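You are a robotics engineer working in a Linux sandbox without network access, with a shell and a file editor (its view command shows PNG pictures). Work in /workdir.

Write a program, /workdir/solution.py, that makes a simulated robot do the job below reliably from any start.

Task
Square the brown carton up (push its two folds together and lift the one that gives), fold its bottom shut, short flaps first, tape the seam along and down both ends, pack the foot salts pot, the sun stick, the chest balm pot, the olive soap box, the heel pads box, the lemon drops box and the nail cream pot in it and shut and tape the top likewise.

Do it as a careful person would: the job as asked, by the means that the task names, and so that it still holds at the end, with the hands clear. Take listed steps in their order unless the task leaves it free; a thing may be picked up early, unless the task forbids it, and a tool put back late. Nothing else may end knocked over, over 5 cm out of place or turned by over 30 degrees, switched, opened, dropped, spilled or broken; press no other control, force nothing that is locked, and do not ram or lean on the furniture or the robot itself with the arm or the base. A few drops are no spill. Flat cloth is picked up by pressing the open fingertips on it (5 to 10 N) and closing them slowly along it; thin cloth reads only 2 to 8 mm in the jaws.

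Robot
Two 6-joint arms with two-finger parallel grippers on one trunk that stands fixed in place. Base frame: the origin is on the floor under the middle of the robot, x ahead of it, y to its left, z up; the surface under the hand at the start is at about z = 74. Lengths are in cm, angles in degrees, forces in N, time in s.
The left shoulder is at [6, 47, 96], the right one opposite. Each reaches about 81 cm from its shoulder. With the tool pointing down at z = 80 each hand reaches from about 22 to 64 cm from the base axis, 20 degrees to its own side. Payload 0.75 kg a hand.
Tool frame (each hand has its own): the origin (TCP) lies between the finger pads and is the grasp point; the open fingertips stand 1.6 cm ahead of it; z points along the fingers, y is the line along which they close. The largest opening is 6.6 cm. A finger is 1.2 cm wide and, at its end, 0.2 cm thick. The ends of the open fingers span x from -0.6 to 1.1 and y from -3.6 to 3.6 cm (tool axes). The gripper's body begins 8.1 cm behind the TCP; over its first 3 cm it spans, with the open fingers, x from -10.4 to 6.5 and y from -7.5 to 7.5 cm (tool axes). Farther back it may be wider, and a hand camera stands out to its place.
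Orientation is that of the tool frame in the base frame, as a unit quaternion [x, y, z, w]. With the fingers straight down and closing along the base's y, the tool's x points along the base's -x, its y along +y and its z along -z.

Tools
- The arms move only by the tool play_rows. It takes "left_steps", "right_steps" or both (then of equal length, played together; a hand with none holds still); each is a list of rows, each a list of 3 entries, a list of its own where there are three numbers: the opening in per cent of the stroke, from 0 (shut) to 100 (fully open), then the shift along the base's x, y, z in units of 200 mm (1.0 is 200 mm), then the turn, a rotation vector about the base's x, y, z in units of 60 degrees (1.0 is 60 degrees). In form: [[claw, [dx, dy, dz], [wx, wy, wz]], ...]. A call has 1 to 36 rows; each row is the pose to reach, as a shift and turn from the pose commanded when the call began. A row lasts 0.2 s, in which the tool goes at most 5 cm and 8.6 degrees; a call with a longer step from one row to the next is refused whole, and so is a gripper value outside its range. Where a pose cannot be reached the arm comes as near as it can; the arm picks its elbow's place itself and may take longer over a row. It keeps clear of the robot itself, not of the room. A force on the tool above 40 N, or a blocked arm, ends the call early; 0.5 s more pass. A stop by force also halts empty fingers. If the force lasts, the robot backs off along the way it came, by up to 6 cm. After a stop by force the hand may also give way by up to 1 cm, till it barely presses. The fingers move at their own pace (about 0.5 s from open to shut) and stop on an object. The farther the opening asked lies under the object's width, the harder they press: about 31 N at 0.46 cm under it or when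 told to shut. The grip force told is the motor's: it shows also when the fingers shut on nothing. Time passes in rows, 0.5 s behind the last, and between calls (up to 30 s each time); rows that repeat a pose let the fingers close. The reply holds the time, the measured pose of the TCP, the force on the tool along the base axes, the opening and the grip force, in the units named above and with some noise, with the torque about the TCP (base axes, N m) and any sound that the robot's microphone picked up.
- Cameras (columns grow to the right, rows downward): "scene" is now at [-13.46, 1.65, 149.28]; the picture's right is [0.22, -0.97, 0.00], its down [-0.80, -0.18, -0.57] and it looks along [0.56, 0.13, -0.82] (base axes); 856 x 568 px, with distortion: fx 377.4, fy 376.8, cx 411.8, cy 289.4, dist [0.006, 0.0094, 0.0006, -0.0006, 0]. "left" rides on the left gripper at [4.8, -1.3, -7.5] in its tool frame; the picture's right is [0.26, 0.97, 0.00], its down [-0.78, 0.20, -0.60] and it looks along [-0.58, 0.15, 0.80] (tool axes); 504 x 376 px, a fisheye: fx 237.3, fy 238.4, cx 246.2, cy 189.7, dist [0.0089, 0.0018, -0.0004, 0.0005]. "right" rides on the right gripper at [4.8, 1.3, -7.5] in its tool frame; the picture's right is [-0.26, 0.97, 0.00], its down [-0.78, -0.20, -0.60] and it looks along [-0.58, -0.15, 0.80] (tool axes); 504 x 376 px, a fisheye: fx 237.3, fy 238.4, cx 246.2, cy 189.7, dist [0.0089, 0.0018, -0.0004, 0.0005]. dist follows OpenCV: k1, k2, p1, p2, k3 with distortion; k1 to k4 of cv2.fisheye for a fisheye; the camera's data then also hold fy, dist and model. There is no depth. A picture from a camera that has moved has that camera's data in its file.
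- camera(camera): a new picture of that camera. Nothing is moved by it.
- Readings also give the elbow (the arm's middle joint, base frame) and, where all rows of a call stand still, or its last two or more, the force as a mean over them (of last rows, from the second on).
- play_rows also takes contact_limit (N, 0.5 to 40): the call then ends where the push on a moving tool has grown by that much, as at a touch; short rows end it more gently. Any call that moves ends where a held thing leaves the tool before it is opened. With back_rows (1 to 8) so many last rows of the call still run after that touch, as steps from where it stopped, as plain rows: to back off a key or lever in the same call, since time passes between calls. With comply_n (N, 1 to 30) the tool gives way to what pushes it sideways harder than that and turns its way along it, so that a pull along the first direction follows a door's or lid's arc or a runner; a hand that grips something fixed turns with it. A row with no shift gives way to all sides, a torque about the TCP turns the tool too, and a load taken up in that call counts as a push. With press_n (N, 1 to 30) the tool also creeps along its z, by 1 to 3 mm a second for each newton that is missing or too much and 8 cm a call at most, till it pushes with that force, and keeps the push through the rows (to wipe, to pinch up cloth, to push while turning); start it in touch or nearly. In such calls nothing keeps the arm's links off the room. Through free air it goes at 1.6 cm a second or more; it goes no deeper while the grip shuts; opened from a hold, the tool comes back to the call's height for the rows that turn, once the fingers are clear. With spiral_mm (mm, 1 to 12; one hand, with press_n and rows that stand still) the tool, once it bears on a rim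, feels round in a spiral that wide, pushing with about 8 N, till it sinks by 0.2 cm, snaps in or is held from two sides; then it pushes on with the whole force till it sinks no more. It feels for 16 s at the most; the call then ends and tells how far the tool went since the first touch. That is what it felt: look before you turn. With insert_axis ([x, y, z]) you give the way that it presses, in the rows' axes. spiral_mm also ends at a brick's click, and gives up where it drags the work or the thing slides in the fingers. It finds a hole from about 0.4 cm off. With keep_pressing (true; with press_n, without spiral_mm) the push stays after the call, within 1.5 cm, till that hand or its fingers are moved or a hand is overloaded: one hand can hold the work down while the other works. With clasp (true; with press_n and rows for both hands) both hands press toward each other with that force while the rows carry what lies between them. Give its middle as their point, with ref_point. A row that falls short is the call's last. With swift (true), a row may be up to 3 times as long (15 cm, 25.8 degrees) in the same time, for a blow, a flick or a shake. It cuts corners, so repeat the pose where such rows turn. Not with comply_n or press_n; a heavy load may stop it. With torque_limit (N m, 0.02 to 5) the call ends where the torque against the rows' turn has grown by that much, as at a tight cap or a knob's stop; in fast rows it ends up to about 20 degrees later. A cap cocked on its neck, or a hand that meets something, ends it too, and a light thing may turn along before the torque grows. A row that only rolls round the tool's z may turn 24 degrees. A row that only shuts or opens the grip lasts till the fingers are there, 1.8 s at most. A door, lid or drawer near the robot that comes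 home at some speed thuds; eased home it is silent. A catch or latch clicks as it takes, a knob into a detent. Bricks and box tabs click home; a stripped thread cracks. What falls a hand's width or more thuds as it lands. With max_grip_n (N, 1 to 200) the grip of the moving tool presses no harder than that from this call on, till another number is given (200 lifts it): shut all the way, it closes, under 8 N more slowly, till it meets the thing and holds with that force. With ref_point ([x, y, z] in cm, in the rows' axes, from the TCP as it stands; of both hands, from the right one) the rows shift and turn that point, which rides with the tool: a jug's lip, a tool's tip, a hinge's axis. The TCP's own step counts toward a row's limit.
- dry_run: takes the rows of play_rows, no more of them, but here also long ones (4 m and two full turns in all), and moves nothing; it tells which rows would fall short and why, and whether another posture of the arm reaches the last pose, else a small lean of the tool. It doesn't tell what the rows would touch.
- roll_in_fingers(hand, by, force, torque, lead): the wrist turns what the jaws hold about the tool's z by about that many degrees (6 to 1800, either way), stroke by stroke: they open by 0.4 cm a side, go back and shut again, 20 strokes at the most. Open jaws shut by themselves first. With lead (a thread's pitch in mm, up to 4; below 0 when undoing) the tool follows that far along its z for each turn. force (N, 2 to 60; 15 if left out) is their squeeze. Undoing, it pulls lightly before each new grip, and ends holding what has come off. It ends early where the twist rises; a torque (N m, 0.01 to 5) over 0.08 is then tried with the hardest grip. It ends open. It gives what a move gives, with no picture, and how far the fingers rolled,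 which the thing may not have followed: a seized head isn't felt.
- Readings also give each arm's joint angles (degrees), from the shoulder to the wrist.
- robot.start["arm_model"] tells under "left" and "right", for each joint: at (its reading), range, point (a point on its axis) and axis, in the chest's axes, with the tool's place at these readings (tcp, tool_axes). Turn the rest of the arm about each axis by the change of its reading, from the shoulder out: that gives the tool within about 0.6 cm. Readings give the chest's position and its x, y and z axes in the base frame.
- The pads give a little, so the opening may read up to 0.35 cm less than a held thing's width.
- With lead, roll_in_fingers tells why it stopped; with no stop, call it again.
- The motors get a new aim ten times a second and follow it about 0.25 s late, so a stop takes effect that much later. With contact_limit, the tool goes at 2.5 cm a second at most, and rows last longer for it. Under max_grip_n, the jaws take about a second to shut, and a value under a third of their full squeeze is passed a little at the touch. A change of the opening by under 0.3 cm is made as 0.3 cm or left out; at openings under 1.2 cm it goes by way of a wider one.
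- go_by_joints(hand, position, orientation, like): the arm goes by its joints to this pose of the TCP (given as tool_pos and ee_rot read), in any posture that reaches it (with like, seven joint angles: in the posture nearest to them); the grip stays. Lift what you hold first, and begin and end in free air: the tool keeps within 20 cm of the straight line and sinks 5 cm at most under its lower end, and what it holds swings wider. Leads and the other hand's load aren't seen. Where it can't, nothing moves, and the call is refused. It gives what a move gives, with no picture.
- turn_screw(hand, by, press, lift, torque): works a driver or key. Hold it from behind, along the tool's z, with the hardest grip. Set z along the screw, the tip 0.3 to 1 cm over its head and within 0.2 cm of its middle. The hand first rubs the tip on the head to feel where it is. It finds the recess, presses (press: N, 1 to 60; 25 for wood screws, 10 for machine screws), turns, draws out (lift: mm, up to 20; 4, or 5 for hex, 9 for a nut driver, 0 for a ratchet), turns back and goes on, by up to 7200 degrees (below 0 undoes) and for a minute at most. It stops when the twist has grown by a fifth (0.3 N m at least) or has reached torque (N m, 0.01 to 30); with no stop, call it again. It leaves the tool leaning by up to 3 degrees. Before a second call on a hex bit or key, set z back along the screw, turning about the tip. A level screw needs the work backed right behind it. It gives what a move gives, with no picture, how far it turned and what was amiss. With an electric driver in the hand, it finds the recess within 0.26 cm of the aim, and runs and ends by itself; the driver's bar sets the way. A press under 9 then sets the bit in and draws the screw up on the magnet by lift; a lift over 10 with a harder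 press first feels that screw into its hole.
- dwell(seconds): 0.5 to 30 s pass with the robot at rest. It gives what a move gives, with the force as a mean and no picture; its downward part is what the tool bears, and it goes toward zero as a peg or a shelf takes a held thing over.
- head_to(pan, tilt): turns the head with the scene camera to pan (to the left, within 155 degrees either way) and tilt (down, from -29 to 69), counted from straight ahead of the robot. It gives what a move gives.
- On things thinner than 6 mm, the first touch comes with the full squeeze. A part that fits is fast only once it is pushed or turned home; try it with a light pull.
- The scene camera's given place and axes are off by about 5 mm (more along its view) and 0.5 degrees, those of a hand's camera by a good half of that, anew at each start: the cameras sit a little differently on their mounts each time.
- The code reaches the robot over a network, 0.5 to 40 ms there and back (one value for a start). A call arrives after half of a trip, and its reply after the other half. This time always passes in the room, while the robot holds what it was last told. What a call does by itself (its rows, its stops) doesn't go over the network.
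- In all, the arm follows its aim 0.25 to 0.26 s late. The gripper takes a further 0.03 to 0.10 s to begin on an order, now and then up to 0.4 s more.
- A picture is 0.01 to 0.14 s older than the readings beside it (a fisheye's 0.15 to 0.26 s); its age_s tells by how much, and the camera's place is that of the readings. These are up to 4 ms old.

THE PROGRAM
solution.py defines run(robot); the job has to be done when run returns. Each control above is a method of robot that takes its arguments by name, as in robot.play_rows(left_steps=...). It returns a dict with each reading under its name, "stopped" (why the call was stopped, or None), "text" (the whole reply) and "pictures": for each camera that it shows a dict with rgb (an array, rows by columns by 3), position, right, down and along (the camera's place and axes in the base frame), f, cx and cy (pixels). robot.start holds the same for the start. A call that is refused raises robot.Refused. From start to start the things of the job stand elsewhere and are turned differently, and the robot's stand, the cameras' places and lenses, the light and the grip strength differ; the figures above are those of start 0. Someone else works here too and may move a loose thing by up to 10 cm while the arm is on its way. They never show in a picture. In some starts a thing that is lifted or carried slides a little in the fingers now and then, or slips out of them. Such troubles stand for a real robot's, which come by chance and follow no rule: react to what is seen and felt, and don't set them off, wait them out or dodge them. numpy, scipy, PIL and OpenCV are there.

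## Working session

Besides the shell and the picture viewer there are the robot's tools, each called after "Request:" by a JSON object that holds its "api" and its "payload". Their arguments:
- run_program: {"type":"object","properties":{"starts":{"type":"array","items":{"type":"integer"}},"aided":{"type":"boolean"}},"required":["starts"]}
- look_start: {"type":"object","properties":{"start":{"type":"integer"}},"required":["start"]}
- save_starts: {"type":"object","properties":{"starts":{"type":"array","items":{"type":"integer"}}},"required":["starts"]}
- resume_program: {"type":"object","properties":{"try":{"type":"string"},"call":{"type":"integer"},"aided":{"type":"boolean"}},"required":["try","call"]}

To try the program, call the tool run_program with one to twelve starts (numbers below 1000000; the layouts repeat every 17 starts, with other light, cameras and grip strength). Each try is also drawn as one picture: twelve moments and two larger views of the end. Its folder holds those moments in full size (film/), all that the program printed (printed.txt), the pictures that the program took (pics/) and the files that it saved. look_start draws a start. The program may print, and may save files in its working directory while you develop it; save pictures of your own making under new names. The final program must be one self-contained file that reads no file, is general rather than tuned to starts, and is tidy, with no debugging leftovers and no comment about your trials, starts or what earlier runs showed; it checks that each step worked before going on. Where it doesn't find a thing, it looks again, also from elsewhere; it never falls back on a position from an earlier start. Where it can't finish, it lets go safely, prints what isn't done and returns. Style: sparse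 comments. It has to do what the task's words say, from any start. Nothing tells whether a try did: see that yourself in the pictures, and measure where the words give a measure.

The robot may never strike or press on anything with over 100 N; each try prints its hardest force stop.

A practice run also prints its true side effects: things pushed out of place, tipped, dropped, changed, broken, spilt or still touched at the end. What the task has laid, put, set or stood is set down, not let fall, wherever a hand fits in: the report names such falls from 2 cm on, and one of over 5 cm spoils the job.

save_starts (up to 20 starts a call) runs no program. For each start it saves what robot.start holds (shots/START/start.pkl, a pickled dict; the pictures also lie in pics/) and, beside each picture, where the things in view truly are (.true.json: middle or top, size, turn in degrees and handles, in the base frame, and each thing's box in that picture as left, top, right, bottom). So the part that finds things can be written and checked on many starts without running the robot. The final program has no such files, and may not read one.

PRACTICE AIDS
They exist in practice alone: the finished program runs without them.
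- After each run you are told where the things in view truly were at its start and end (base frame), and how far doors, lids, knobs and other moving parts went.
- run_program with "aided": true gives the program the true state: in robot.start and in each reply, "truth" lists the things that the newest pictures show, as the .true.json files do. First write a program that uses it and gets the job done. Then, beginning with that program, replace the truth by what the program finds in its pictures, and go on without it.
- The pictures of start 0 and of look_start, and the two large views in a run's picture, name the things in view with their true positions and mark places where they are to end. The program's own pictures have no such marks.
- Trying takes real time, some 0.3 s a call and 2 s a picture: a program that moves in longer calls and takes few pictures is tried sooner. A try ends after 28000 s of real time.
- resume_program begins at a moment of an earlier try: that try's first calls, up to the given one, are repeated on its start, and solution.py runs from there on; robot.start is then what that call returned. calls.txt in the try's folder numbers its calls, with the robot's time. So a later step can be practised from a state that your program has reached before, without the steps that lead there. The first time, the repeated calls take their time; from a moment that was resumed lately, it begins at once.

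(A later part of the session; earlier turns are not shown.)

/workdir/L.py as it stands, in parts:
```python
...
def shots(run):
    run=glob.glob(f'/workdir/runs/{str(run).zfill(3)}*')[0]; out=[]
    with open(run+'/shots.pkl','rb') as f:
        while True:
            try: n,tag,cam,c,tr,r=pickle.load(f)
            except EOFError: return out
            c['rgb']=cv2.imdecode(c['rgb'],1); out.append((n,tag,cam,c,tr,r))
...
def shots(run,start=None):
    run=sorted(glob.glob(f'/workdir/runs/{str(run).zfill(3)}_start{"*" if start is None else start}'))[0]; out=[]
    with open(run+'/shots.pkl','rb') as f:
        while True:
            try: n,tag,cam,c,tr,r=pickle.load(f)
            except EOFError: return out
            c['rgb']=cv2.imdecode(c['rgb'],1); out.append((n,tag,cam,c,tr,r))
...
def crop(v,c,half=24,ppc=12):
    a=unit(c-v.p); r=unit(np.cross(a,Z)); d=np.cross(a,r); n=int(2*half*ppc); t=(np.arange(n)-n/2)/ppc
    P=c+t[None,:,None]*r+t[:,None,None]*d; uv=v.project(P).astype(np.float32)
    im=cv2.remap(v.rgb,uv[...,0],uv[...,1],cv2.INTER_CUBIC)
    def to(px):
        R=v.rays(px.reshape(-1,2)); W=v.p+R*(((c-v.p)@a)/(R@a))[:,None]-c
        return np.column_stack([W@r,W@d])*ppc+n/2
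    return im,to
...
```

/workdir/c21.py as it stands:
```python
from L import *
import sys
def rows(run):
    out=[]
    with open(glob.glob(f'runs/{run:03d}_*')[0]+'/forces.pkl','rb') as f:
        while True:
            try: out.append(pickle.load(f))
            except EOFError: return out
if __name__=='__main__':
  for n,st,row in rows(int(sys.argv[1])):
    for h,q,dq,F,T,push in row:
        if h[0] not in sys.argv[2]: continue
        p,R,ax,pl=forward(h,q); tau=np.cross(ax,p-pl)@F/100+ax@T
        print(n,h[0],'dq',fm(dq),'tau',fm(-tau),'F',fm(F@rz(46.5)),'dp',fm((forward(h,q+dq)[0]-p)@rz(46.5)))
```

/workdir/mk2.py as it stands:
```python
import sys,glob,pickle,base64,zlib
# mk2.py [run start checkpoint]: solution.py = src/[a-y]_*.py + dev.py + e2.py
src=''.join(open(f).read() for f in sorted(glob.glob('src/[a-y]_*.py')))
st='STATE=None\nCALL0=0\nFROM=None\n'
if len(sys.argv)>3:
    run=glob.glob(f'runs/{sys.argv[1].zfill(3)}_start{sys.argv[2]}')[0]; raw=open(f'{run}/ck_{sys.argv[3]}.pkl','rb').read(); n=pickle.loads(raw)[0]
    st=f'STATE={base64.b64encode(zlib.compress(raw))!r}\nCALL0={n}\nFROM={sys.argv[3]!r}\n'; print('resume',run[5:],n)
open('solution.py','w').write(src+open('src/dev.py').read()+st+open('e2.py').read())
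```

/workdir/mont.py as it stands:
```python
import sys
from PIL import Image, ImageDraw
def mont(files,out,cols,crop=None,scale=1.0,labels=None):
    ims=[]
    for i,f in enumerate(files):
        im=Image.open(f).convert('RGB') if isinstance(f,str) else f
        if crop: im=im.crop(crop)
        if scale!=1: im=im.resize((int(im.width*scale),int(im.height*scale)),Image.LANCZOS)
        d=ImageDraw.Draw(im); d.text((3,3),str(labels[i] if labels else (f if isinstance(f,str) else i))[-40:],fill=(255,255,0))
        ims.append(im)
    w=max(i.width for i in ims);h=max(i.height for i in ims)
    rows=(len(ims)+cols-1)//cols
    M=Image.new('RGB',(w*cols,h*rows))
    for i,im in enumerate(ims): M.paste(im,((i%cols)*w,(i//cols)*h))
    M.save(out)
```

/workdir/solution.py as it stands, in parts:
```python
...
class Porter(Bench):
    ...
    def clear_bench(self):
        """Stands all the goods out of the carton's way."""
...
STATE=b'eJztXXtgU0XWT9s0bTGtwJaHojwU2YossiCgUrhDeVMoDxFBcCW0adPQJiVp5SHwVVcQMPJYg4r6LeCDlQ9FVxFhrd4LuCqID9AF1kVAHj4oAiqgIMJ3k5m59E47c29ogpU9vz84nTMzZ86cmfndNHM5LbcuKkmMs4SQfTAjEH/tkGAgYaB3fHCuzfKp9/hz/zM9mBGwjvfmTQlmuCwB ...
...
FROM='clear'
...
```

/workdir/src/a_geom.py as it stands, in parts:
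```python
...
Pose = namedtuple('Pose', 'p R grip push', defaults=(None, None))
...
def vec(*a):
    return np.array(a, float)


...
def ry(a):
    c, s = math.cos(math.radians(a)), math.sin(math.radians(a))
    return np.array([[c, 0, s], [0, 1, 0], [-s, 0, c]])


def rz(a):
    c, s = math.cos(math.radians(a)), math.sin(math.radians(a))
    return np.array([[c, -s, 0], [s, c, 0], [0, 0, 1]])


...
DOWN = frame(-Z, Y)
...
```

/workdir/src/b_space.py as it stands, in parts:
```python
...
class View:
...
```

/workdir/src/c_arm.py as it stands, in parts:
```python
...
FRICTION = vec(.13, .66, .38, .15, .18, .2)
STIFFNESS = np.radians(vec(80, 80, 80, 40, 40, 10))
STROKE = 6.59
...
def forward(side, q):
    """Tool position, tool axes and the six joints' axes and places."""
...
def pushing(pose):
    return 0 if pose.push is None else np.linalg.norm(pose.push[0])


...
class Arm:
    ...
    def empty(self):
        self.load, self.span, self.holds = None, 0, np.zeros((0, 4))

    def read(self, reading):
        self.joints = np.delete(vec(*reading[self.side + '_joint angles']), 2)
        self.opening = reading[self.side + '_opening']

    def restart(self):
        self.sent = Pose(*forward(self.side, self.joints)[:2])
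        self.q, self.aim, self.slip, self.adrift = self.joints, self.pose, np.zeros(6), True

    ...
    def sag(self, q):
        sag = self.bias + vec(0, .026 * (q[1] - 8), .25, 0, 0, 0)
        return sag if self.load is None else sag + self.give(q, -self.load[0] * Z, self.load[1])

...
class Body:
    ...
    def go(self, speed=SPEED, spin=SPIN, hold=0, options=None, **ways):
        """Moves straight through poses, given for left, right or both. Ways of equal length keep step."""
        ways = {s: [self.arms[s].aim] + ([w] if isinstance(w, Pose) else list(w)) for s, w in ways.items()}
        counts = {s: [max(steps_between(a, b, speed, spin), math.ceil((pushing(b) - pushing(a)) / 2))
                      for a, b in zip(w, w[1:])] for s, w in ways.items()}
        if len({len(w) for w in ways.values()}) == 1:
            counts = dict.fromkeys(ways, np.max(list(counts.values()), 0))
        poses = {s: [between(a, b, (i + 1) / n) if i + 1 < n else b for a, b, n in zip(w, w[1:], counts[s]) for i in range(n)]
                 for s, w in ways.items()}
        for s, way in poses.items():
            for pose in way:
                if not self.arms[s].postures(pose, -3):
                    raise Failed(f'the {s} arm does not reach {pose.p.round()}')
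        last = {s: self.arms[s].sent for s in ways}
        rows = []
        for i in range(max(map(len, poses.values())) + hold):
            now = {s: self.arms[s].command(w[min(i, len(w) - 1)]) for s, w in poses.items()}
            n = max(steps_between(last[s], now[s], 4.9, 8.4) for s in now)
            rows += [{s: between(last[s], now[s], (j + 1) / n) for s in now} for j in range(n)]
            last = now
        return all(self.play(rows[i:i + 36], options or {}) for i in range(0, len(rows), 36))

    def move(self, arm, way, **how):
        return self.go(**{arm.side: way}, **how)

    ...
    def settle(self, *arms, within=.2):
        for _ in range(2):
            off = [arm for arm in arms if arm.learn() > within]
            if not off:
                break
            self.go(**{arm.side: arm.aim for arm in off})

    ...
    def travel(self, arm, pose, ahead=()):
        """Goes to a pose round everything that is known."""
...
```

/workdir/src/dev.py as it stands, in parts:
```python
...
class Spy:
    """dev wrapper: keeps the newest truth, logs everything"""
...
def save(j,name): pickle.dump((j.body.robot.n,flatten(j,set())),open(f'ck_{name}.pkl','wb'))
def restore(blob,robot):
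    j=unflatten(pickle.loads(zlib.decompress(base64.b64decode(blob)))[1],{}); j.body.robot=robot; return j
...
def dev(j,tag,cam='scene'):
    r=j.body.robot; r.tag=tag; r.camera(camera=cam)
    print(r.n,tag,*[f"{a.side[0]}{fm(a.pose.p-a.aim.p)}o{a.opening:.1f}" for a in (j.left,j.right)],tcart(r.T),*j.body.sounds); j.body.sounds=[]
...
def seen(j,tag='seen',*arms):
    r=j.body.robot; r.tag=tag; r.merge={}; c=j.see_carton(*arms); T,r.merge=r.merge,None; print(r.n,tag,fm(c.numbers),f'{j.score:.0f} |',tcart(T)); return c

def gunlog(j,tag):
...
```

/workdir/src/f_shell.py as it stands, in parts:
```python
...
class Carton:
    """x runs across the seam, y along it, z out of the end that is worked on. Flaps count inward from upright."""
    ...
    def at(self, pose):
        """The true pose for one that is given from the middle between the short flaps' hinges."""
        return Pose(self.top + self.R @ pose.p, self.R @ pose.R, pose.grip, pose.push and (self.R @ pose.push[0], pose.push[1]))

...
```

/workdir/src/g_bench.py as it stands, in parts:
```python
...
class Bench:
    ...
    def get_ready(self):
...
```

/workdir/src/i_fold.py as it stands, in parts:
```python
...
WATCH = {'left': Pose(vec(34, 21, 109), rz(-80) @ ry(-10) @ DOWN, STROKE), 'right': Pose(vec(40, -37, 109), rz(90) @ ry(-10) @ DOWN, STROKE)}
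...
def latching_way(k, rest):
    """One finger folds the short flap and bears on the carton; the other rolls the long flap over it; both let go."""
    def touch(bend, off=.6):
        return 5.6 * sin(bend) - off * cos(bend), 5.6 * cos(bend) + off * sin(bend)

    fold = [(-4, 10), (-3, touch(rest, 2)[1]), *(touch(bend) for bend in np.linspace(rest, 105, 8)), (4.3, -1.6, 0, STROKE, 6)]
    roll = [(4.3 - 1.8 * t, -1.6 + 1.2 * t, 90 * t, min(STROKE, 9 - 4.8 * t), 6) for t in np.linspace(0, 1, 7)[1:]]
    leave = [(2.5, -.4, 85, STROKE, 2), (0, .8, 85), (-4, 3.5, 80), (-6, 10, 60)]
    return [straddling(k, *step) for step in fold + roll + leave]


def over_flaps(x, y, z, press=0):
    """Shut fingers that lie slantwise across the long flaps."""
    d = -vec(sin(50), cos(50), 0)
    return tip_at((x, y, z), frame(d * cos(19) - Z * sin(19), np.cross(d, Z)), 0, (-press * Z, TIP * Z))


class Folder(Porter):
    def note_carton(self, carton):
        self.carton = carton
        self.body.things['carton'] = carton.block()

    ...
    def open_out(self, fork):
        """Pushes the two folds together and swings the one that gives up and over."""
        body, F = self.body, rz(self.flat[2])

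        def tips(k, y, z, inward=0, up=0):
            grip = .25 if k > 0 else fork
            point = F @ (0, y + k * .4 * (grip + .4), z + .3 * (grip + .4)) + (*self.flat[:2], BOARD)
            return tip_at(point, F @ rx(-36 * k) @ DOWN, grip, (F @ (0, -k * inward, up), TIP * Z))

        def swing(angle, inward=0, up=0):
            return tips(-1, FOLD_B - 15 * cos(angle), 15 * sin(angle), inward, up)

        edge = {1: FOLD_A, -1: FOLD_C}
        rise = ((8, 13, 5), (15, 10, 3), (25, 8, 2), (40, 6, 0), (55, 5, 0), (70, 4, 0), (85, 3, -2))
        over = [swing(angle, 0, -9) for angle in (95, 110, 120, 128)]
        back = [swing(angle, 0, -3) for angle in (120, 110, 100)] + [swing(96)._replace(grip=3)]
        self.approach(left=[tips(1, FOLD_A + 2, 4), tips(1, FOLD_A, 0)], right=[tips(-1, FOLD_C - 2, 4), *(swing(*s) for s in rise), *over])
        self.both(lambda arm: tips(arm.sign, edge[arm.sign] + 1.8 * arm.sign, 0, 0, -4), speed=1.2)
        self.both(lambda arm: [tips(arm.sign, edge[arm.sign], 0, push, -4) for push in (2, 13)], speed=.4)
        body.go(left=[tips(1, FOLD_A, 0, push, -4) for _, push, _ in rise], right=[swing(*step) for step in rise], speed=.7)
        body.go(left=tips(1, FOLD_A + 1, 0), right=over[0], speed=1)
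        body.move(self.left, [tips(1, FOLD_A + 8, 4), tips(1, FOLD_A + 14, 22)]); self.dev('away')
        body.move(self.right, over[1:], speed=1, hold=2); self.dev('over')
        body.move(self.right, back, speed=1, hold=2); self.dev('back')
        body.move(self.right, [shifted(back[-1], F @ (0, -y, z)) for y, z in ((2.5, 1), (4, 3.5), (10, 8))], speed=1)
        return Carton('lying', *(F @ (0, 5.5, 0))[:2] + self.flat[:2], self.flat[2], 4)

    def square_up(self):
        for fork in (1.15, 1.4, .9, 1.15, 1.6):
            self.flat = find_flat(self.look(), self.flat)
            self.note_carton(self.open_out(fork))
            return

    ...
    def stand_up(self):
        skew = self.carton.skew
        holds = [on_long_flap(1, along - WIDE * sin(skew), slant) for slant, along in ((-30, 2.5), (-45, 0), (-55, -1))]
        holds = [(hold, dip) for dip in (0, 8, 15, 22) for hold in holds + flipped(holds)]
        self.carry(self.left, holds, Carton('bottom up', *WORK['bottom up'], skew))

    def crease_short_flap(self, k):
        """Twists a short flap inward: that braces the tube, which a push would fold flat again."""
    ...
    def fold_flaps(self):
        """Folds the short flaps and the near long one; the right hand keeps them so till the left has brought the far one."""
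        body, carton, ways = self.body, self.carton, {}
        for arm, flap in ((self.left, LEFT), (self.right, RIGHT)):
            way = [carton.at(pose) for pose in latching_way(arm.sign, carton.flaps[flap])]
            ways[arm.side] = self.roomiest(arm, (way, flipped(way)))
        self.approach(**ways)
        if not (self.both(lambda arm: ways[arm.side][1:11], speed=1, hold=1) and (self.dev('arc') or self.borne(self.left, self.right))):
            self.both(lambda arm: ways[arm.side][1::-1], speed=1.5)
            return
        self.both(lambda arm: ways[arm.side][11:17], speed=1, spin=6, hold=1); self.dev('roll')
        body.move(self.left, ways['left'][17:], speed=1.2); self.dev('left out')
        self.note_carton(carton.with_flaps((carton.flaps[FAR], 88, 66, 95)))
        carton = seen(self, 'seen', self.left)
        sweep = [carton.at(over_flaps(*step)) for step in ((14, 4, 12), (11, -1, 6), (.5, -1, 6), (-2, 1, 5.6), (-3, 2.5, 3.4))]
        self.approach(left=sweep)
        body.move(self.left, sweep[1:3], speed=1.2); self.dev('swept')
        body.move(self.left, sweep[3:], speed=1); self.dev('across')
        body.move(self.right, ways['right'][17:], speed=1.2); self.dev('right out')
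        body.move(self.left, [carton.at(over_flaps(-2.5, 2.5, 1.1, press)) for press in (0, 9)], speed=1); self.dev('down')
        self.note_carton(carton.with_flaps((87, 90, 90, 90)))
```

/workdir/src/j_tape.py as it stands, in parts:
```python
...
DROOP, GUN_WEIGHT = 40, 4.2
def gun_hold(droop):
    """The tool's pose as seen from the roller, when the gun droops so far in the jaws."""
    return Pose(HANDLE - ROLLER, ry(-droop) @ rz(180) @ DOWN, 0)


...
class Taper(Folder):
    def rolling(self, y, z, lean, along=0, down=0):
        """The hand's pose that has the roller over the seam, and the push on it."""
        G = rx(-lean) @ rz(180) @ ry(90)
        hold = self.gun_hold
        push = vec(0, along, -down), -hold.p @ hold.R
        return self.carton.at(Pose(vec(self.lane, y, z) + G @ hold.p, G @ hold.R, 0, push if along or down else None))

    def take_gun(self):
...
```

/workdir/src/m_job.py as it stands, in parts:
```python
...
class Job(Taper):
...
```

```bash
cd /workdir && python c21.py 77 r | sed -n 3,23p | cut -d F -f1,2; python c21.py 77 l | tail -n 21 | cut -d F -f1,2
```

```text
232 r dq (-0.3,-0.3,-0.1,-1.0,-0.3,0.8) tau (-0.0,1.0,1.0,-0.3,0.3,-0.1) F (1.5,-0.1,2.8) dp (-0.0,-0.0,0.2)
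233 r dq (-0.3,-0.5,-0.0,-0.7,-0.3,0.8) tau (0.0,0.3,0.9,-0.3,0.0,-0.1) F (2.2,-0.6,0.5) dp (-0.0,-0.1,0.3)
234 r dq (-0.0,0.6,-0.7,0.9,-0.8,-0.5) tau (-0.2,0.8,-0.6,0.2,0.2,0.0) F (-1.9,1.6,4.3) dp (0.5,-0.4,0.1)
235 r dq (0.4,0.2,-0.4,0.1,0.4,0.4) tau (-0.3,2.9,-0.5,0.3,1.1,0.0) F (-3.8,2.9,12.1) dp (0.2,0.0,-0.1)
236 r dq (0.2,1.1,-0.2,-0.0,1.0,0.7) tau (-0.0,6.6,0.8,0.2,2.7,0.1) F (-5.4,2.6,22.8) dp (-0.4,0.2,-0.8)
237 r dq (0.2,2.2,-0.1,0.2,1.6,0.6) tau (-0.4,10.0,1.5,0.4,4.7,0.2) F (-7.0,4.6,33.1) dp (-0.8,0.5,-1.6)
238 r dq (0.2,4.4,-0.6,1.8,0.9,-1.1) tau (-0.5,0.3,-0.6,0.2,0.5,-0.1) F (-0.9,2.2,1.5) dp (-1.0,0.5,-2.6)
239 r dq (-0.2,-0.5,-0.9,-1.6,-0.3,0.9) tau (0.3,-1.3,-0.3,0.0,-0.4,-0.0) F (1.2,-1.9,-4.7) dp (0.3,-0.3,0.5)
240 r dq (-0.3,-0.3,-0.9,-1.0,-0.3,0.8) tau (0.3,-1.4,-0.7,0.1,-0.5,-0.0) F (0.5,-1.2,-4.9) dp (0.3,-0.4,0.5)
241 r dq (-0.3,-0.3,-0.8,-0.9,-0.3,0.8) tau (0.3,-1.5,-0.6,0.1,-0.5,-0.0) F (1.0,-1.5,-5.4) dp (0.3,-0.3,0.5)
242 r dq (-0.3,-0.3,-0.8,-0.9,-0.3,0.8) tau (0.3,-1.2,-0.2,0.0,-0.5,0.0) F (1.1,-1.9,-4.4) dp (0.3,-0.3,0.5)
243 r dq (-0.3,-0.3,-0.8,-0.9,-0.3,0.8) tau (0.2,-1.5,-0.7,0.1,-0.5,-0.0) F (1.0,-1.4,-5.3) dp (0.3,-0.3,0.5)
244 r dq (-0.3,-0.3,-0.8,-0.9,-0.4,0.8) tau (0.6,-0.9,0.0,-0.1,-0.5,-0.1) F (1.1,-2.4,-3.7) dp (0.3,-0.3,0.5)
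245 r dq (-0.3,-0.3,-0.8,-0.9,-0.4,0.8) tau (0.5,-1.3,-0.5,0.1,-0.5,-0.0) F (0.2,-1.8,-4.4) dp (0.3,-0.3,0.5)
246 r dq (-0.3,-0.3,-0.8,-0.9,-0.4,0.7) tau (0.7,-0.8,-0.0,-0.1,-0.5,-0.0) F (0.3,-2.6,-3.3) dp (0.3,-0.3,0.5)
247 r dq (-0.3,-0.2,-0.8,-0.9,-0.4,0.7) tau (-0.1,-1.1,-0.3,0.0,-0.2,-0.0) F (1.6,-0.7,-3.9) dp (0.3,-0.3,0.4)
248 r dq (-0.3,-0.2,-0.8,-0.9,-0.4,0.7) tau (0.3,-1.1,-0.2,0.0,-0.4,-0.0) F (1.2,-1.5,-3.9) dp (0.3,-0.3,0.4)
249 r dq (-0.3,-0.2,-0.8,-1.4,-0.4,1.5) tau (0.3,-0.1,0.2,0.0,-0.3,0.1) F (0.2,-1.1,-0.5) dp (0.2,-0.2,0.4)
250 r dq (0.0,0.0,-0.0,-0.1,0.0,0.0) tau (0.2,0.3,0.9,-0.2,-0.1,0.0) F (1.5,-1.3,0.6) dp (-0.0,0.0,-0.0)
230 l dq (0.2,-0.5,-0.8,-0.1,0.6,0.1) tau (-0.2,-0.2,0.5,-0.1,0.4,-0.0) F (0.2,-2.4,0.3) dp (-0.1,0.0,0.7)
231 l dq (0.2,-0.5,-0.8,-0.1,0.6,0.1) tau (0.1,-0.2,0.4,0.1,0.4,-0.0) F (1.3,-1.5,0.1) dp (-0.1,0.0,0.7)
232 l dq (0.2,-0.5,-0.8,-0.1,0.6,0.1) tau (-0.1,-0.1,0.4,0.0,0.3,0.0) F (0.5,-1.5,0.3) dp (-0.1,0.0,0.7)
233 l dq (0.2,-0.5,-0.8,-0.1,0.6,0.1) tau (0.2,-0.2,0.1,0.2,0.3,0.0) F (1.3,-0.5,-0.6) dp (-0.1,0.0,0.7)
234 l dq (0.2,-0.5,-0.8,-0.1,0.6,0.1) tau (-0.2,0.1,0.3,-0.1,0.2,-0.0) F (-0.3,-1.1,0.6) dp (-0.1,0.0,0.7)
235 l dq (0.2,-0.5,-0.8,-0.1,0.6,0.1) tau (0.0,0.1,0.4,0.0,0.2,-0.0) F (0.5,-0.7,0.9) dp (-0.1,0.0,0.7)
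236 l dq (0.2,-0.5,-0.8,-0.1,0.5,0.1) tau (0.2,-0.1,0.4,0.2,0.3,-0.0) F (1.4,-1.2,0.2) dp (-0.1,0.0,0.7)
237 l dq (0.2,-0.5,-0.8,-0.1,0.5,0.1) tau (0.1,-0.3,0.2,0.1,0.3,-0.0) F (1.1,-1.4,-0.4) dp (-0.1,0.0,0.7)
238 l dq (0.2,-0.5,-0.8,-0.1,0.5,0.1) tau (0.1,-0.2,-0.0,0.1,0.1,-0.0) F (0.5,-0.5,-0.4) dp (-0.1,0.0,0.7)
239 l dq (0.0,0.0,-0.0,-0.0,0.0,-0.0) tau (-0.3,-0.2,0.2,-0.2,0.3,-0.0) F (-0.4,-1.6,-0.3) dp (0.0,-0.0,0.0)
240 l dq (0.3,0.7,-0.3,0.2,0.2,-0.2) tau (0.1,1.8,1.6,-0.2,-0.2,0.1) F (0.9,-1.4,3.9) dp (-0.3,-0.1,-0.4)
241 l dq (0.2,0.1,-0.3,0.2,-0.0,-0.2) tau (0.2,0.6,-0.5,0.1,-0.0,-0.0) F (-0.2,3.1,2.1) dp (-0.1,-0.2,0.1)
242 l dq (0.1,-0.4,-0.3,0.5,-0.0,-0.4) tau (-0.3,0.4,-0.8,0.1,-0.4,-0.0) F (-1.3,3.2,2.0) dp (-0.0,-0.3,0.5)
243 l dq (0.0,-0.5,-0.2,1.3,0.0,-1.3) tau (0.2,0.4,-1.6,0.3,-0.4,0.1) F (0.2,5.9,3.4) dp (0.1,-0.5,0.5)
244 l dq (-0.1,-2.0,-0.0,0.3,0.2,-0.6) tau (-0.0,-1.8,-0.5,0.1,0.6,0.1) F (0.0,-1.6,-4.9) dp (0.2,-0.6,1.6)
245 l dq (-0.2,-1.7,0.4,0.0,0.0,-0.5) tau (0.7,-1.7,1.2,-0.3,0.6,-0.1) F (2.5,-6.1,-6.8) dp (0.2,-0.2,1.1)
246 l dq (-0.0,-0.3,-0.5,-0.4,0.0,0.3) tau (-0.5,2.1,-1.1,0.3,-0.7,0.1) F (-1.9,6.6,8.3) dp (0.1,-0.4,0.4)
247 l dq (0.1,0.8,-0.8,0.0,-0.1,-0.6) tau (-0.5,4.9,-0.8,0.2,-1.4,-0.0) F (-2.4,9.8,16.2) dp (0.0,-0.3,-0.3)
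248 l dq (0.2,1.6,-0.6,0.1,-0.6,-0.8) tau (-0.5,8.5,-0.5,0.2,-2.4,-0.1) F (-2.9,15.1,26.8) dp (-0.0,0.1,-1.1)
249 l dq (0.2,2.6,-0.5,-0.0,-0.8,-1.4) tau (0.1,0.4,0.7,-0.2,-0.0,-0.1) F (0.2,-1.6,0.1) dp (-0.1,0.6,-2.0)
250 l dq (0.4,-1.3,-0.1,-0.1,0.1,0.3) tau (0.0,-2.0,-1.3,0.2,0.3,-0.1) F (-0.3,-0.6,-4.9) dp (-0.3,-0.3,1.0)
```

```bash
cd /workdir && python - <<'E'
s=open('src/c_arm.py').read()
s=s.replace("vec(80, 80, 80, 40, 40, 10)","vec(80, 220, 220, 55, 125, 9)")
s=s.replace("(pushing(b) - pushing(a)) / 2)","(pushing(b) - pushing(a)) / 3)")
s=s.replace("""        self.sent = Pose(*forward(self.side, self.joints)[:2])
""","""        self.sent = Pose(*forward(self.side, self.joints - self.sag(self.joints))[:2])
""")
open('src/c_arm.py','w').write(s)
s=open('src/i_fold.py').read()
s=s.replace("(4.3, -1.6, 0, STROKE, 6)]","(4.3, -1.6, 0, STROKE, 12)]").replace("min(STROKE, 9 - 4.8 * t), 6)","min(STROKE, 9 - 4.8 * t), 12)").replace("(2.5, -.4, 85, STROKE, 2)","(2.5, -.4, 85, STROKE, 4)")
s=s.replace("for press in (0, 9)]","for press in (0, 20)]")
s=s.replace("rise = ((8, 13, 5), (15, 10, 3), (25, 8, 2), (40, 6, 0), (55, 5, 0), (70, 4, 0), (85, 3, -2))","rise = ((8, 22, 10), (15, 17, 7), (25, 14, 4), (40, 10, 0), (55, 8, 0), (70, 7, 0), (85, 5, -5))")
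s=s.replace("swing(angle, 0, -9)","swing(angle, 0, -20)").replace("swing(angle, 0, -3)","swing(angle, 0, -7)").replace("1.8 * arm.sign, 0, 0, -4)","1.8 * arm.sign, 0, 0, -9)").replace("push, -4) for push in (2, 13)","push, -9) for push in (3, 22)").replace("FOLD_A, 0, push, -4)","FOLD_A, 0, push, -9)")
open('src/i_fold.py','w').write(s)
E
cat > e2.py <<'E'
def gun1(j):
    j.note_carton(Carton('bottom up',36.2,-9,46.5,2,(90,90,90,90)))
    j.body.move(j.left,j.carton.at(over_flaps(-2.5,2.5,1.1,20)),speed=1); j.dev('press')
    j.take_gun(); gunlog(j,'ready'); j.dev('held','right'); j.dev('held','left')
def mv(j,*p,speed=.7,**k): j.body.move(j.right,j.rolling(*p,**k),speed=speed,spin=4,hold=1); gunlog(j,p)
def free(j,*p): j.body.move(j.right,j.rolling(*p),speed=1.5); j.body.settle(j.right); gunlog(j,('free',p))
def wall(j):
    j.gun_hold=j.gun_hold._replace(p=j.gun_hold.p+(-.8,0,.5))
    L=15
    free(j,-14.5,-4.5,L)
    for y,f in ((-12.5,4),(-12,7),(-11.8,9)): mv(j,y,-4.5,L,f)
    for z in (-3,-1.5,0): mv(j,-11.8,z,L,9)
    mv(j,-12.5,1,L,3); mv(j,-12.3,2.8,L); mv(j,-9.5,3,L+10); mv(j,-9.5,1.8,30,0,8)
    mv(j,-7.5,1.8,30,3,8); mv(j,-5.5,1.8,30,3,8); mv(j,-3,1.8,30,3,8)
STEPS=[('ready',lambda j:j.get_ready()),('clear',lambda j:j.clear_bench()),('open',lambda j:(j.square_up(),seen(j))),('stood',lambda j:(j.stand_up(),seen(j))),
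       ('creased',lambda j:(j.crease_short_flap(1),seen(j))),('creased2',lambda j:(j.crease_short_flap(-1),seen(j))),('shut',lambda j:(j.fold_flaps(),seen(j,'seen',j.right))),
       ('gun',gun1),('wall',wall)]
def run(robot):
    robot=Spy(robot); j=restore(STATE,robot) if STATE else Job(robot); names=[n for n,_ in STEPS]
    for name,f in STEPS[names.index(FROM)+1 if FROM else 0:]: f(j); save(j,name)
E
python mk2.py 74 2 shut
```

```text
resume 074_start2 337
```

Request:
{"api": "resume_program", "payload": {"try": "074_start2", "call": 337, "aided": true}}

```text
start 2: the program ran to its end; ended at 535 s after 52 calls; force stops 0; side effects: pk carton front bottom is still touched; pk gun is still touched; pk carton back bottom is still touched; picture: runs/078_start2/film.png
truly, at the start (base frame, cm): foot salts pot middle [58.5, 2.2, 77.9], turned 83.0 degrees; brown carton inside top [33.0, 1.0, 82.7], turned -90.0 degrees; sun stick middle [53.9, -34.2, 78.8], turned -14.0 degrees; chest balm pot middle [51.5, 26.4, 77.0], turned 97.0 degrees; olive soap box middle [30.3, 26.1, 78.6], turned 143.0 degrees; heel pads box middle [57.8, -24.8, 77.2], turned -108.0 degrees; lemon drops box middle [27.2, -32.7, 77.9], turned -98.0 degrees; nail cream pot middle [37.4, 28.8, 77.4], turned -21.0 degrees; brown carton back wall middle [37.5, -14.0, 76.0], turned to 178.0 degrees (shut 90.0, open 0.0); brown carton back bottom flap middle [28.6, -14.0, 76.0], turned to 0.0 degrees (shut 90.0, open 0.0); packing board middle [37.5, -6.5, 74.4], turned -90.0 degrees; brown carton back top flap middle [46.4, -14.0, 76.0], turned to 0.0 degrees (shut 90.0, open 0.0); brown carton front bottom flap middle [28.6, 1.0, 75.1], turned to 0.0 degrees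 (shut 90.0, open 0.0); brown carton left wall middle [37.5, 4.5, 75.7], turned to 2.0 degrees (shut 90.0, open 0.0); brown carton left bottom flap middle [29.0, 4.5, 75.7], turned to 0.0 degrees (shut 90.0, open 0.0); brown carton front top flap middle [46.4, 1.0, 75.1], turned to 0.0 degrees (shut 90.0, open 0.0)
truly, at the end (base frame, cm): brown carton middle [30.6, -14.5, 87.5], turned -44.0 degrees; foot salts pot middle [53.8, 32.3, 78.6], turned 47.0 degrees; brown carton inside top [35.9, -9.0, 92.0], turned -44.0 degrees; sun stick middle [50.2, -57.7, 77.9], turned -104.0 degrees; chest balm pot middle [32.7, 35.4, 77.0], turned -173.0 degrees; olive soap box middle [49.6, 45.2, 77.7], turned 180.0 degrees; heel pads box middle [26.6, -58.0, 77.5], turned 93.0 degrees; lemon drops box middle [42.8, -57.8, 77.0], turned -180.0 degrees; nail cream pot middle [42.6, 35.4, 77.4], turned 159.0 degrees; brown carton left bottom flap middle [30.7, -4.1, 92.2], turned to 90.0 degrees (shut 90.0, open 0.0); brown carton front bottom flap middle [33.2, -11.7, 92.6], turned to 90.3 degrees (shut 90.0, open 0.0); brown carton back bottom flap middle [38.9, -6.5, 92.6], turned to 90.3 degrees (shut 90.0, open 0.0); red tape gun middle [36.0, -9.1, 108.6], turned -45.0 degrees; brown carton left wall middle [28.0, -1.4, 87.5], turned to 88.1 degrees (shut 90.0, open 0.0); brown carton back wall middle [41.6, -3.7, 87.5], turned to 91.9 degrees (shut 90.0, open 0.0); brown carton right wall middle [44.1, -16.9, 87.5], turned to 88.1 degrees (shut 90.0, open 0.0)
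truly, parts that move: brown carton back wall turns from 90 (shut) to 0 (open) degrees: 178 at the start, 91.9 to 178 on the way, 91.9 at the end; brown carton back bottom flap turns from 90 (shut) to 0 (open) degrees: 0 at the start, 0 to 90.3 on the way, 90.3 at the end; brown carton back top flap turns from 90 (shut) to 0 (open) degrees: 0 at the start, 0 to 0 on the way, 0 at the end; brown carton front bottom flap turns from 90 (shut) to 0 (open) degrees: 0 at the start, 0 to 90.3 on the way, 90.3 at the end; brown carton left wall turns from 90 (shut) to 0 (open) degrees: 2 at the start, 2 to 88.1 on the way, 88.1 at the end; brown carton left bottom flap turns from 90 (shut) to 0 (open) degrees: 0 at the start, 0 to 90 on the way, 90 at the end; brown carton front top flap turns from 90 (shut) to 0 (open) degrees: 0 at the start, 0 to 0 on the way, 0 at the end; brown carton right bottom flap turns from 90 (shut) to 0 (open) degrees: 90 at the start, 90 to 90 on the way, 90 at the end
5   -0.44]
348 pinch l(0.9,0.7,-0.3)o0.0 r(0.0,0.1,0.1)o2.3 a=88 bb=90 fb=90 lb=90 rb=90 C[30.9, -14.5, 87.5] y-44.0 t90
350 swivel l(0.8,0.6,-0.3)o0.0 r(0.1,0.1,0.1)o2.2 a=88 bb=90 fb=90 lb=90 rb=90 C[30.9, -14.5, 87.5] y-44.0 t90
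353 steep l(0.7,0.6,-0.4)o0.0 r(-0.0,0.1,-0.0)o2.2 a=88 bb=90 fb=90 lb=90 rb=90 C[30.8, -14.5, 87.5] y-44.0 t90
355 lifted l(0.7,0.6,-0.3)o0.0 r(-0.0,0.0,-0.0)o2.2 a=88 bb=90 fb=90 lb=90 rb=90 C[30.8, -14.5, 87.5] y-44.0 t90
358 ready read(0.1,-19.9,-0.0) true(0.0,-20.0,-0.8) lean11 side-1 droop39 box(-0.0,-0.1) bb=90 fb=90 lb=90
359 held l(0.7,0.6,-0.3)o0.0 r(0.0,0.1,-0.0)o2.2 a=88 bb=90 fb=90 lb=90 rb=90 C[30.8, -14.5, 87.5] y-44.0 t90
360 held l(0.7,0.6,-0.3)o0.0 r(0.0,0.1,-0.0)o2.2 a=88 bb=90 fb=90 lb=90 rb=90 C[30.8, -14.5, 87.5] y-44.0 t90
363 ('free', (-14.5, -4.5, 15)) read(0.0,-14.6,-4.4) true(-0.6,-14.6,-4.5) lean16 side-1 droop38 box(-0.0,-0.1) bb=90 fb=90 lb=90
365 (-12.5, -4.5, 15, 4) read(-0.1,-12.5,-4.5) true(-0.5,-12.6,-4.7) lean15 side-2 droop39 box(-0.0,-0.1) bb=90 fb=90 lb=90
367 (-12, -4.5, 15, 7) read(-0.1,-11.8,-4.5) true(-0.7,-12.8,-4.7) lean16 side-2 droop38 box(-0.1,-0.1) bb=90 fb=90 lb=90
369 (-11.8, -4.5, 15, 9) read(0.0,-11.0,-4.6) true(-0.8,-12.7,-4.6) lean17 side-3 droop38 box(-0.1,-0.1) bb=90 fb=90 lb=90
371 (-11.8, -3, 15, 9) read(-0.0,-10.4,-3.2) true(-0.6,-12.6,-3.2) lean19 side-2 droop38 box(-0.1,-0.1) bb=90 fb=90 lb=90 rip
373 (-11.8, -1.5, 15, 9) read(-0.1,-10.2,-1.7) true(-0.6,-12.5,-1.7) lean19 side-3 droop38 box(-0.1,-0.1) bb=90 fb=90 lb=90
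375 (-11.8, 0, 15, 9) read(-0.2,-10.1,-0.4) true(-0.8,-12.6,-0.4) lean20 side-3 droop38 box(-0.2,-0.0) bb=90 fb=90 lb=90 rip
377 (-12.5, 1, 15, 3) read(-0.0,-11.3,1.3) true(-0.4,-12.2,1.0) lean16 side-1 droop38 box(-0.2,-0.0) bb=90 fb=90 lb=90
379 (-12.3, 2.8, 15) read(-0.2,-12.1,3.1) true(-0.6,-12.6,2.8) lean17 side-2 droop38 box(-0.2,-0.0) bb=90 fb=90 lb=90
381 (-9.5, 3, 25) read(-0.1,-9.5,3.1) true(-0.7,-9.9,2.9) lean26 side-2 droop37 box(-0.2,0.0) bb=90 fb=90 lb=90
383 (-9.5, 1.8, 30, 0, 8) read(-0.1,-9.5,2.0) true(-0.6,-9.9,1.8) lean32 side-2 droop38 box(-0.2,0.0) bb=90 fb=90 lb=90 rip
385 (-7.5, 1.8, 30, 3, 8) read(-0.1,-6.9,1.9) true(-0.4,-8.0,1.8) lean32 side-1 droop38 box(-0.2,0.0) bb=90 fb=90 lb=90 rip
387 (-5.5, 1.8, 30, 3, 8) read(-0.0,-4.7,1.9) true(-0.3,-5.8,1.8) lean32 side-1 droop38 box(-0.2,0.0) bb=90 fb=90 lb=90 rip
389 (-3, 1.8, 30, 3, 8) read(0.0,-2.3,1.8) true(-0.4,-3.3,1.8) lean32 side-1 droop38 box(-0.2,0.0) bb=90 fb=90 lb=90 rip
```

```bash
cd /workdir && python - <<'E'
s=open('e2.py').read()
s=s.replace("STEPS=",'''def rest(j):
    c=j.carton; b=j.body
    b.move(j.left,[c.at(over_flaps(*s)) for s in ((-2.5,2.5,1.1,0),(-1,2.5,2.6),(5.5,0,2.6),(5.5,0,.9),(5.5,0,.9,20))],speed=1.2); gunlog(j,'shift')
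    for y in (1,5,9.5): mv(j,y,1.8,35,3,8)
    mv(j,10,2.8,40); mv(j,13,2.8,45); mv(j,13.8,1,45); mv(j,13.3,-.3,45)
    mv(j,12.2,-.3,45,-9); mv(j,12.2,-2.5,45,-9,3); mv(j,12.2,-4.8,45,-9,3)
    mv(j,13.5,-5,45); mv(j,16,-5,45); mv(j,19,-4,45); mv(j,21,0,35)
    j.dev('end','left')
def back(j):
    b=j.body; c=j.carton; w=j.gun_way; a=j.right
    b.move(j.left,[c.at(over_flaps(*s)) for s in ((5.5,0,.9),(7,1,4),(14,4,12))],speed=1.5); j.dev('left off')
    b.travel(j.left,WATCH['left'])
    b.move(a,[j.rolling(21,6,25),j.rolling(-20,6,10),w[9],w[8]],speed=2.5,spin=6); b.settle(a); j.dev('above','right')
    a.load = GUN_WEIGHT / 2, np.zeros(3)
    b.move(a,w[7:1:-1],speed=1.2,spin=5); j.dev('laid','right'); a.empty()
    b.move(a,w[1]); b.move(a,w[0],speed=2); j.dev('off','right'); print(b.robot.T['red tape gun'])
    for k,arm in ((1,j.left),(-1,j.right)):
        for hd in (0,25*k,-25*k):
            try: b.travel(arm,c.at(Pose(vec(0,k*22,3),rz(-k*90+hd)@ry(-45)@DOWN,STROKE))); j.dev('wall',arm.side); break
            except Failed as e: print(e)
    j.dev('top')
STEPS=''').replace("('wall',wall)","('wall',wall),('rest',rest),('back',back)")
open('e2.py','w').write(s)
E
python mk2.py 78 2 wall
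```

```text
resume 078_start2 389
```

Request:
{"api": "resume_program", "payload": {"try": "078_start2", "call": 389, "aided": true}}

```text
start 2: the program ran to its end; ended at 604 s after 53 calls; force stops 0; side effects: none; picture: runs/079_start2/film.png
truly, at the start (base frame, cm): foot salts pot middle [58.5, 2.2, 77.9], turned 83.0 degrees; brown carton inside top [33.0, 1.0, 82.7], turned -90.0 degrees; sun stick middle [53.9, -34.2, 78.8], turned -14.0 degrees; chest balm pot middle [51.5, 26.4, 77.0], turned 97.0 degrees; olive soap box middle [30.3, 26.1, 78.6], turned 143.0 degrees; heel pads box middle [57.8, -24.8, 77.2], turned -108.0 degrees; lemon drops box middle [27.2, -32.7, 77.9], turned -98.0 degrees; nail cream pot middle [37.4, 28.8, 77.4], turned -21.0 degrees; brown carton back wall middle [37.5, -14.0, 76.0], turned to 178.0 degrees (shut 90.0, open 0.0); brown carton back bottom flap middle [28.6, -14.0, 76.0], turned to 0.0 degrees (shut 90.0, open 0.0); packing board middle [37.5, -6.5, 74.4], turned -90.0 degrees; brown carton back top flap middle [46.4, -14.0, 76.0], turned to 0.0 degrees (shut 90.0, open 0.0); brown carton front bottom flap middle [28.6, 1.0, 75.1], turned to 0.0 degrees (shut 90.0, open 0.0); brown carton left wall middle [37.5, 4.5, 75.7], turned to 2.0 degrees (shut 90.0, open 0.0); brown carton left bottom flap middle [29.0, 4.5, 75.7], turned to 0.0 degrees (shut 90.0, open 0.0); brown carton front top flap middle [46.4, 1.0, 75.1], turned to 0.0 degrees (shut 90.0, open 0.0)
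truly, at the end (base frame, cm): brown carton middle [30.8, -14.4, 87.5], turned -44.0 degrees; foot salts pot middle [53.8, 32.3, 78.6], turned 47.0 degrees; brown carton inside top [36.1, -8.8, 92.0], turned -44.0 degrees; sun stick middle [50.2, -57.7, 77.9], turned -104.0 degrees; chest balm pot middle [32.7, 35.4, 77.0], turned -173.0 degrees; olive soap box middle [49.6, 45.2, 77.7], turned 180.0 degrees; heel pads box middle [26.6, -58.0, 77.5], turned 93.0 degrees; lemon drops box middle [42.8, -57.8, 77.0], turned -180.0 degrees; nail cream pot middle [42.6, 35.4, 77.4], turned 159.0 degrees; brown carton left wall middle [28.2, -1.2, 87.5], turned to 88.1 degrees (shut 90.0, open 0.0); brown carton right wall middle [44.3, -16.7, 87.5], turned to 88.1 degrees (shut 90.0, open 0.0); brown carton left bottom flap middle [30.9, -4.0, 92.2], turned to 90.0 degrees (shut 90.0, open 0.0); brown carton right bottom flap middle [41.7, -14.0, 92.2], turned to 90.0 degrees (shut 90.0, open 0.0); brown carton left top flap middle [28.2, -1.2, 79.1], turned to 0.0 degrees (shut 90.0, open 0.0); brown carton right top flap middle [44.3, -16.7, 79.1], turned to -0.0 degrees (shut 90.0, open 0.0); brown carton front bottom flap middle [33.4, -11.6, 92.6], turned to 90.3 degrees (shut 90.0, open 0.0)
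truly, parts that move: brown carton back wall turns from 90 (shut) to 0 (open) degrees: 178 at the start, 91.9 to 178 on the way, 91.9 at the end; brown carton back bottom flap turns from 90 (shut) to 0 (open) degrees: 0 at the start, 0 to 90.3 on the way, 90.3 at the end; brown carton back top flap turns from 90 (shut) to 0 (open) degrees: 0 at the start, 0 to 1.3 on the way, 0.9 at the end; brown carton front bottom flap turns from 90 (shut) to 0 (open) degrees: 0 at the start, 0 to 90.3 on the way, 90.3 at the end; brown carton left wall turns from 90 (shut) to 0 (open) degrees: 2 at the start, 2 to 88.1 on the way, 88.1 at the end; brown carton left bottom flap turns from 90 (shut) to 0 (open) degrees: 0 at the start, 0 to 90 on the way, 90 at the end; brown carton front top flap turns from 90 (shut) to 0 (open) degrees: 0 at the start, 0 to 1.6 on the way, 1.6 at the end; brown carton right bottom flap turns from 90 (shut) to 0 (open) degrees: 90 at the start, 90 to 90 on the way, 90 at the end
de-1 droop39 box(0.0,0.1) bb=90 fb=90 lb=90 rip
397 (9.5, 1.8, 35, 3, 8) read(-0.4,10.4,1.8) true(-0.8,9.1,1.9) lean38 side-1 droop39 box(0.0,0.1) bb=90 fb=90 lb=90 rip
399 (10, 2.8, 40) read(-0.2,10.1,3.2) true(-0.4,9.4,2.8) lean41 side-1 droop39 box(0.0,0.1) bb=90 fb=90 lb=90 rip
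401 (13, 2.8, 45) read(-0.1,13.1,3.5) true(-0.6,12.4,3.1) lean46 side-1 droop38 box(0.0,0.1) bb=90 fb=90 lb=90
403 (13.8, 1, 45) read(-0.1,13.7,1.7) true(-0.6,13.1,1.2) lean46 side-1 droop38 box(0.0,0.1) bb=90 fb=90 lb=90
405 (13.3, -0.3, 45) read(-0.2,13.3,-0.1) true(-0.8,12.7,-0.5) lean46 side-2 droop38 box(0.0,0.1) bb=90 fb=90 lb=90
407 (12.2, -0.3, 45, -9) read(0.0,11.2,0.5) true(-0.8,12.6,-1.4) lean40 side-2 droop37 box(0.0,0.0) bb=90 fb=90 lb=90 rip
409 (12.2, -2.5, 45, -9, 3) read(-0.2,11.2,-1.8) true(-1.1,12.5,-3.7) lean41 side-3 droop37 box(0.1,-0.0) bb=90 fb=90 lb=90 snap
411 (12.2, -4.8, 45, -9, 3) read(-0.2,11.2,-4.0) true(-1.1,12.7,-6.0) lean40 side-3 droop37 box(0.1,-0.0) bb=90 fb=90 lb=90
413 (13.5, -5, 45) read(-0.0,13.2,-3.9) true(-1.0,14.6,-5.8) lean39 side-2 droop37 box(0.1,-0.0) bb=90 fb=90 lb=90
415 (16, -5, 45) read(-0.1,16.1,-4.0) true(-1.0,17.6,-5.9) lean38 side-2 droop37 box(0.1,-0.0) bb=90 fb=90 lb=90
417 (19, -4, 45) read(-0.1,18.9,-3.0) true(-0.9,20.4,-5.0) lean38 side-2 droop37 box(0.1,-0.0) bb=90 fb=90 lb=90
419 (21, 0, 35) read(0.0,21.0,0.5) true(-0.8,22.3,-1.2) lean30 side-2 droop37 box(0.1,-0.0) bb=90 fb=90 lb=90
420 end l(-0.1,0.4,-0.2)o0.0 r(0.1,-0.1,0.5)o2.3 a=88 bb=90 fb=90 lb=90 rb=90 C[30.8, -14.3, 87.5] y-44.0 t90
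422 left off l(-0.1,-0.0,0.3)o0.0 r(0.2,-0.1,0.7)o2.3 a=88 bb=90 fb=90 lb=90 rb=90 C[30.8, -14.4, 87.5] y-44.0 t90
428 above l(0.2,-0.0,-0.4)o6.6 r(-0.1,0.0,0.0)o2.2 a=88 bb=90 fb=90 ft=2 lb=90 rb=90 C[30.8, -14.4, 87.5] y-44.0 t90
430 laid l(0.1,0.0,-0.4)o6.6 r(0.3,-0.1,0.5)o2.3 a=88 bb=90 fb=90 ft=2 lb=90 C[30.8, -14.4, 87.5] y-44.0 t90
433 off l(0.2,-0.0,-0.3)o6.6 r(-0.0,-0.2,-0.2)o6.6 a=88 bb=90 fb=90 ft=2 lb=90 C[30.8, -14.4, 87.5] y-44.0 t90
{'name': 'red tape gun', 'centre': [39.7, -45.7, 77.8], 'size': [30.7, 12.5, 5.8], 'yaw': -1.0, 'tilt': 0, 'foot_top_z': [74.9, 80.7], 'handles': [[30.4, -47.3, 77.8]]}
438 wall l(0.0,-0.2,-0.7)o6.6 r(0.1,-0.1,-0.1)o6.6 a=88 bb=90 fb=90 ft=2 lb=90 C[30.8, -14.4, 87.5] y-44.0 t90
441 wall l(0.0,-0.2,-0.7)o6.6 r(-0.0,0.1,-0.1)o6.6 a=88 fb=90 lb=90 rb=90 C[30.8, -14.4, 87.5] y-44.0 t90
442 top l(0.0,-0.2,-0.7)o6.6 r(-0.0,0.1,-0.1)o6.6 a=88 fb=90 lb=90 rb=90 C[30.8, -14.4, 87.5] y-44.0 t90
```

```bash
cd /workdir && head -4 runs/079_start2/printed.txt && cat > c20.py <<'E'
from L import *
S={s[0]:s for s in shots(79,2)}
ims=[Image.fromarray(S[n][3]['rgb']) for n in (438,441)]+[Image.fromarray(crop(View(S[n][3]),vec(32,-5,92),21,9)[0]).resize((504,504)).crop((0,60,504,436)) for n in (442,405,407,409)]
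mont(ims,'v/a.png',3)
E
python c20.py
```

```text
391 shift read(0.1,-2.1,1.9) true(-0.4,-3.2,1.8) lean32 side-1 droop38 box(-0.1,0.0) bb=90 fb=90 lb=90
393 (1, 1.8, 35, 3, 8) read(-0.2,1.9,1.9) true(-0.9,0.7,1.8) lean37 side-1 droop38 box(0.0,0.1) bb=90 fb=90 lb=90 rip
395 (5, 1.8, 35, 3, 8) read(-0.3,5.7,1.8) true(-0.7,4.5,1.8) lean38 side-1 droop39 box(0.0,0.1) bb=90 fb=90 lb=90 rip
397 (9.5, 1.8, 35, 3, 8) read(-0.4,10.4,1.8) true(-0.8,9.1,1.9) lean38 side-1 droop39 box(0.0,0.1) bb=90 fb=90 lb=90 rip
```

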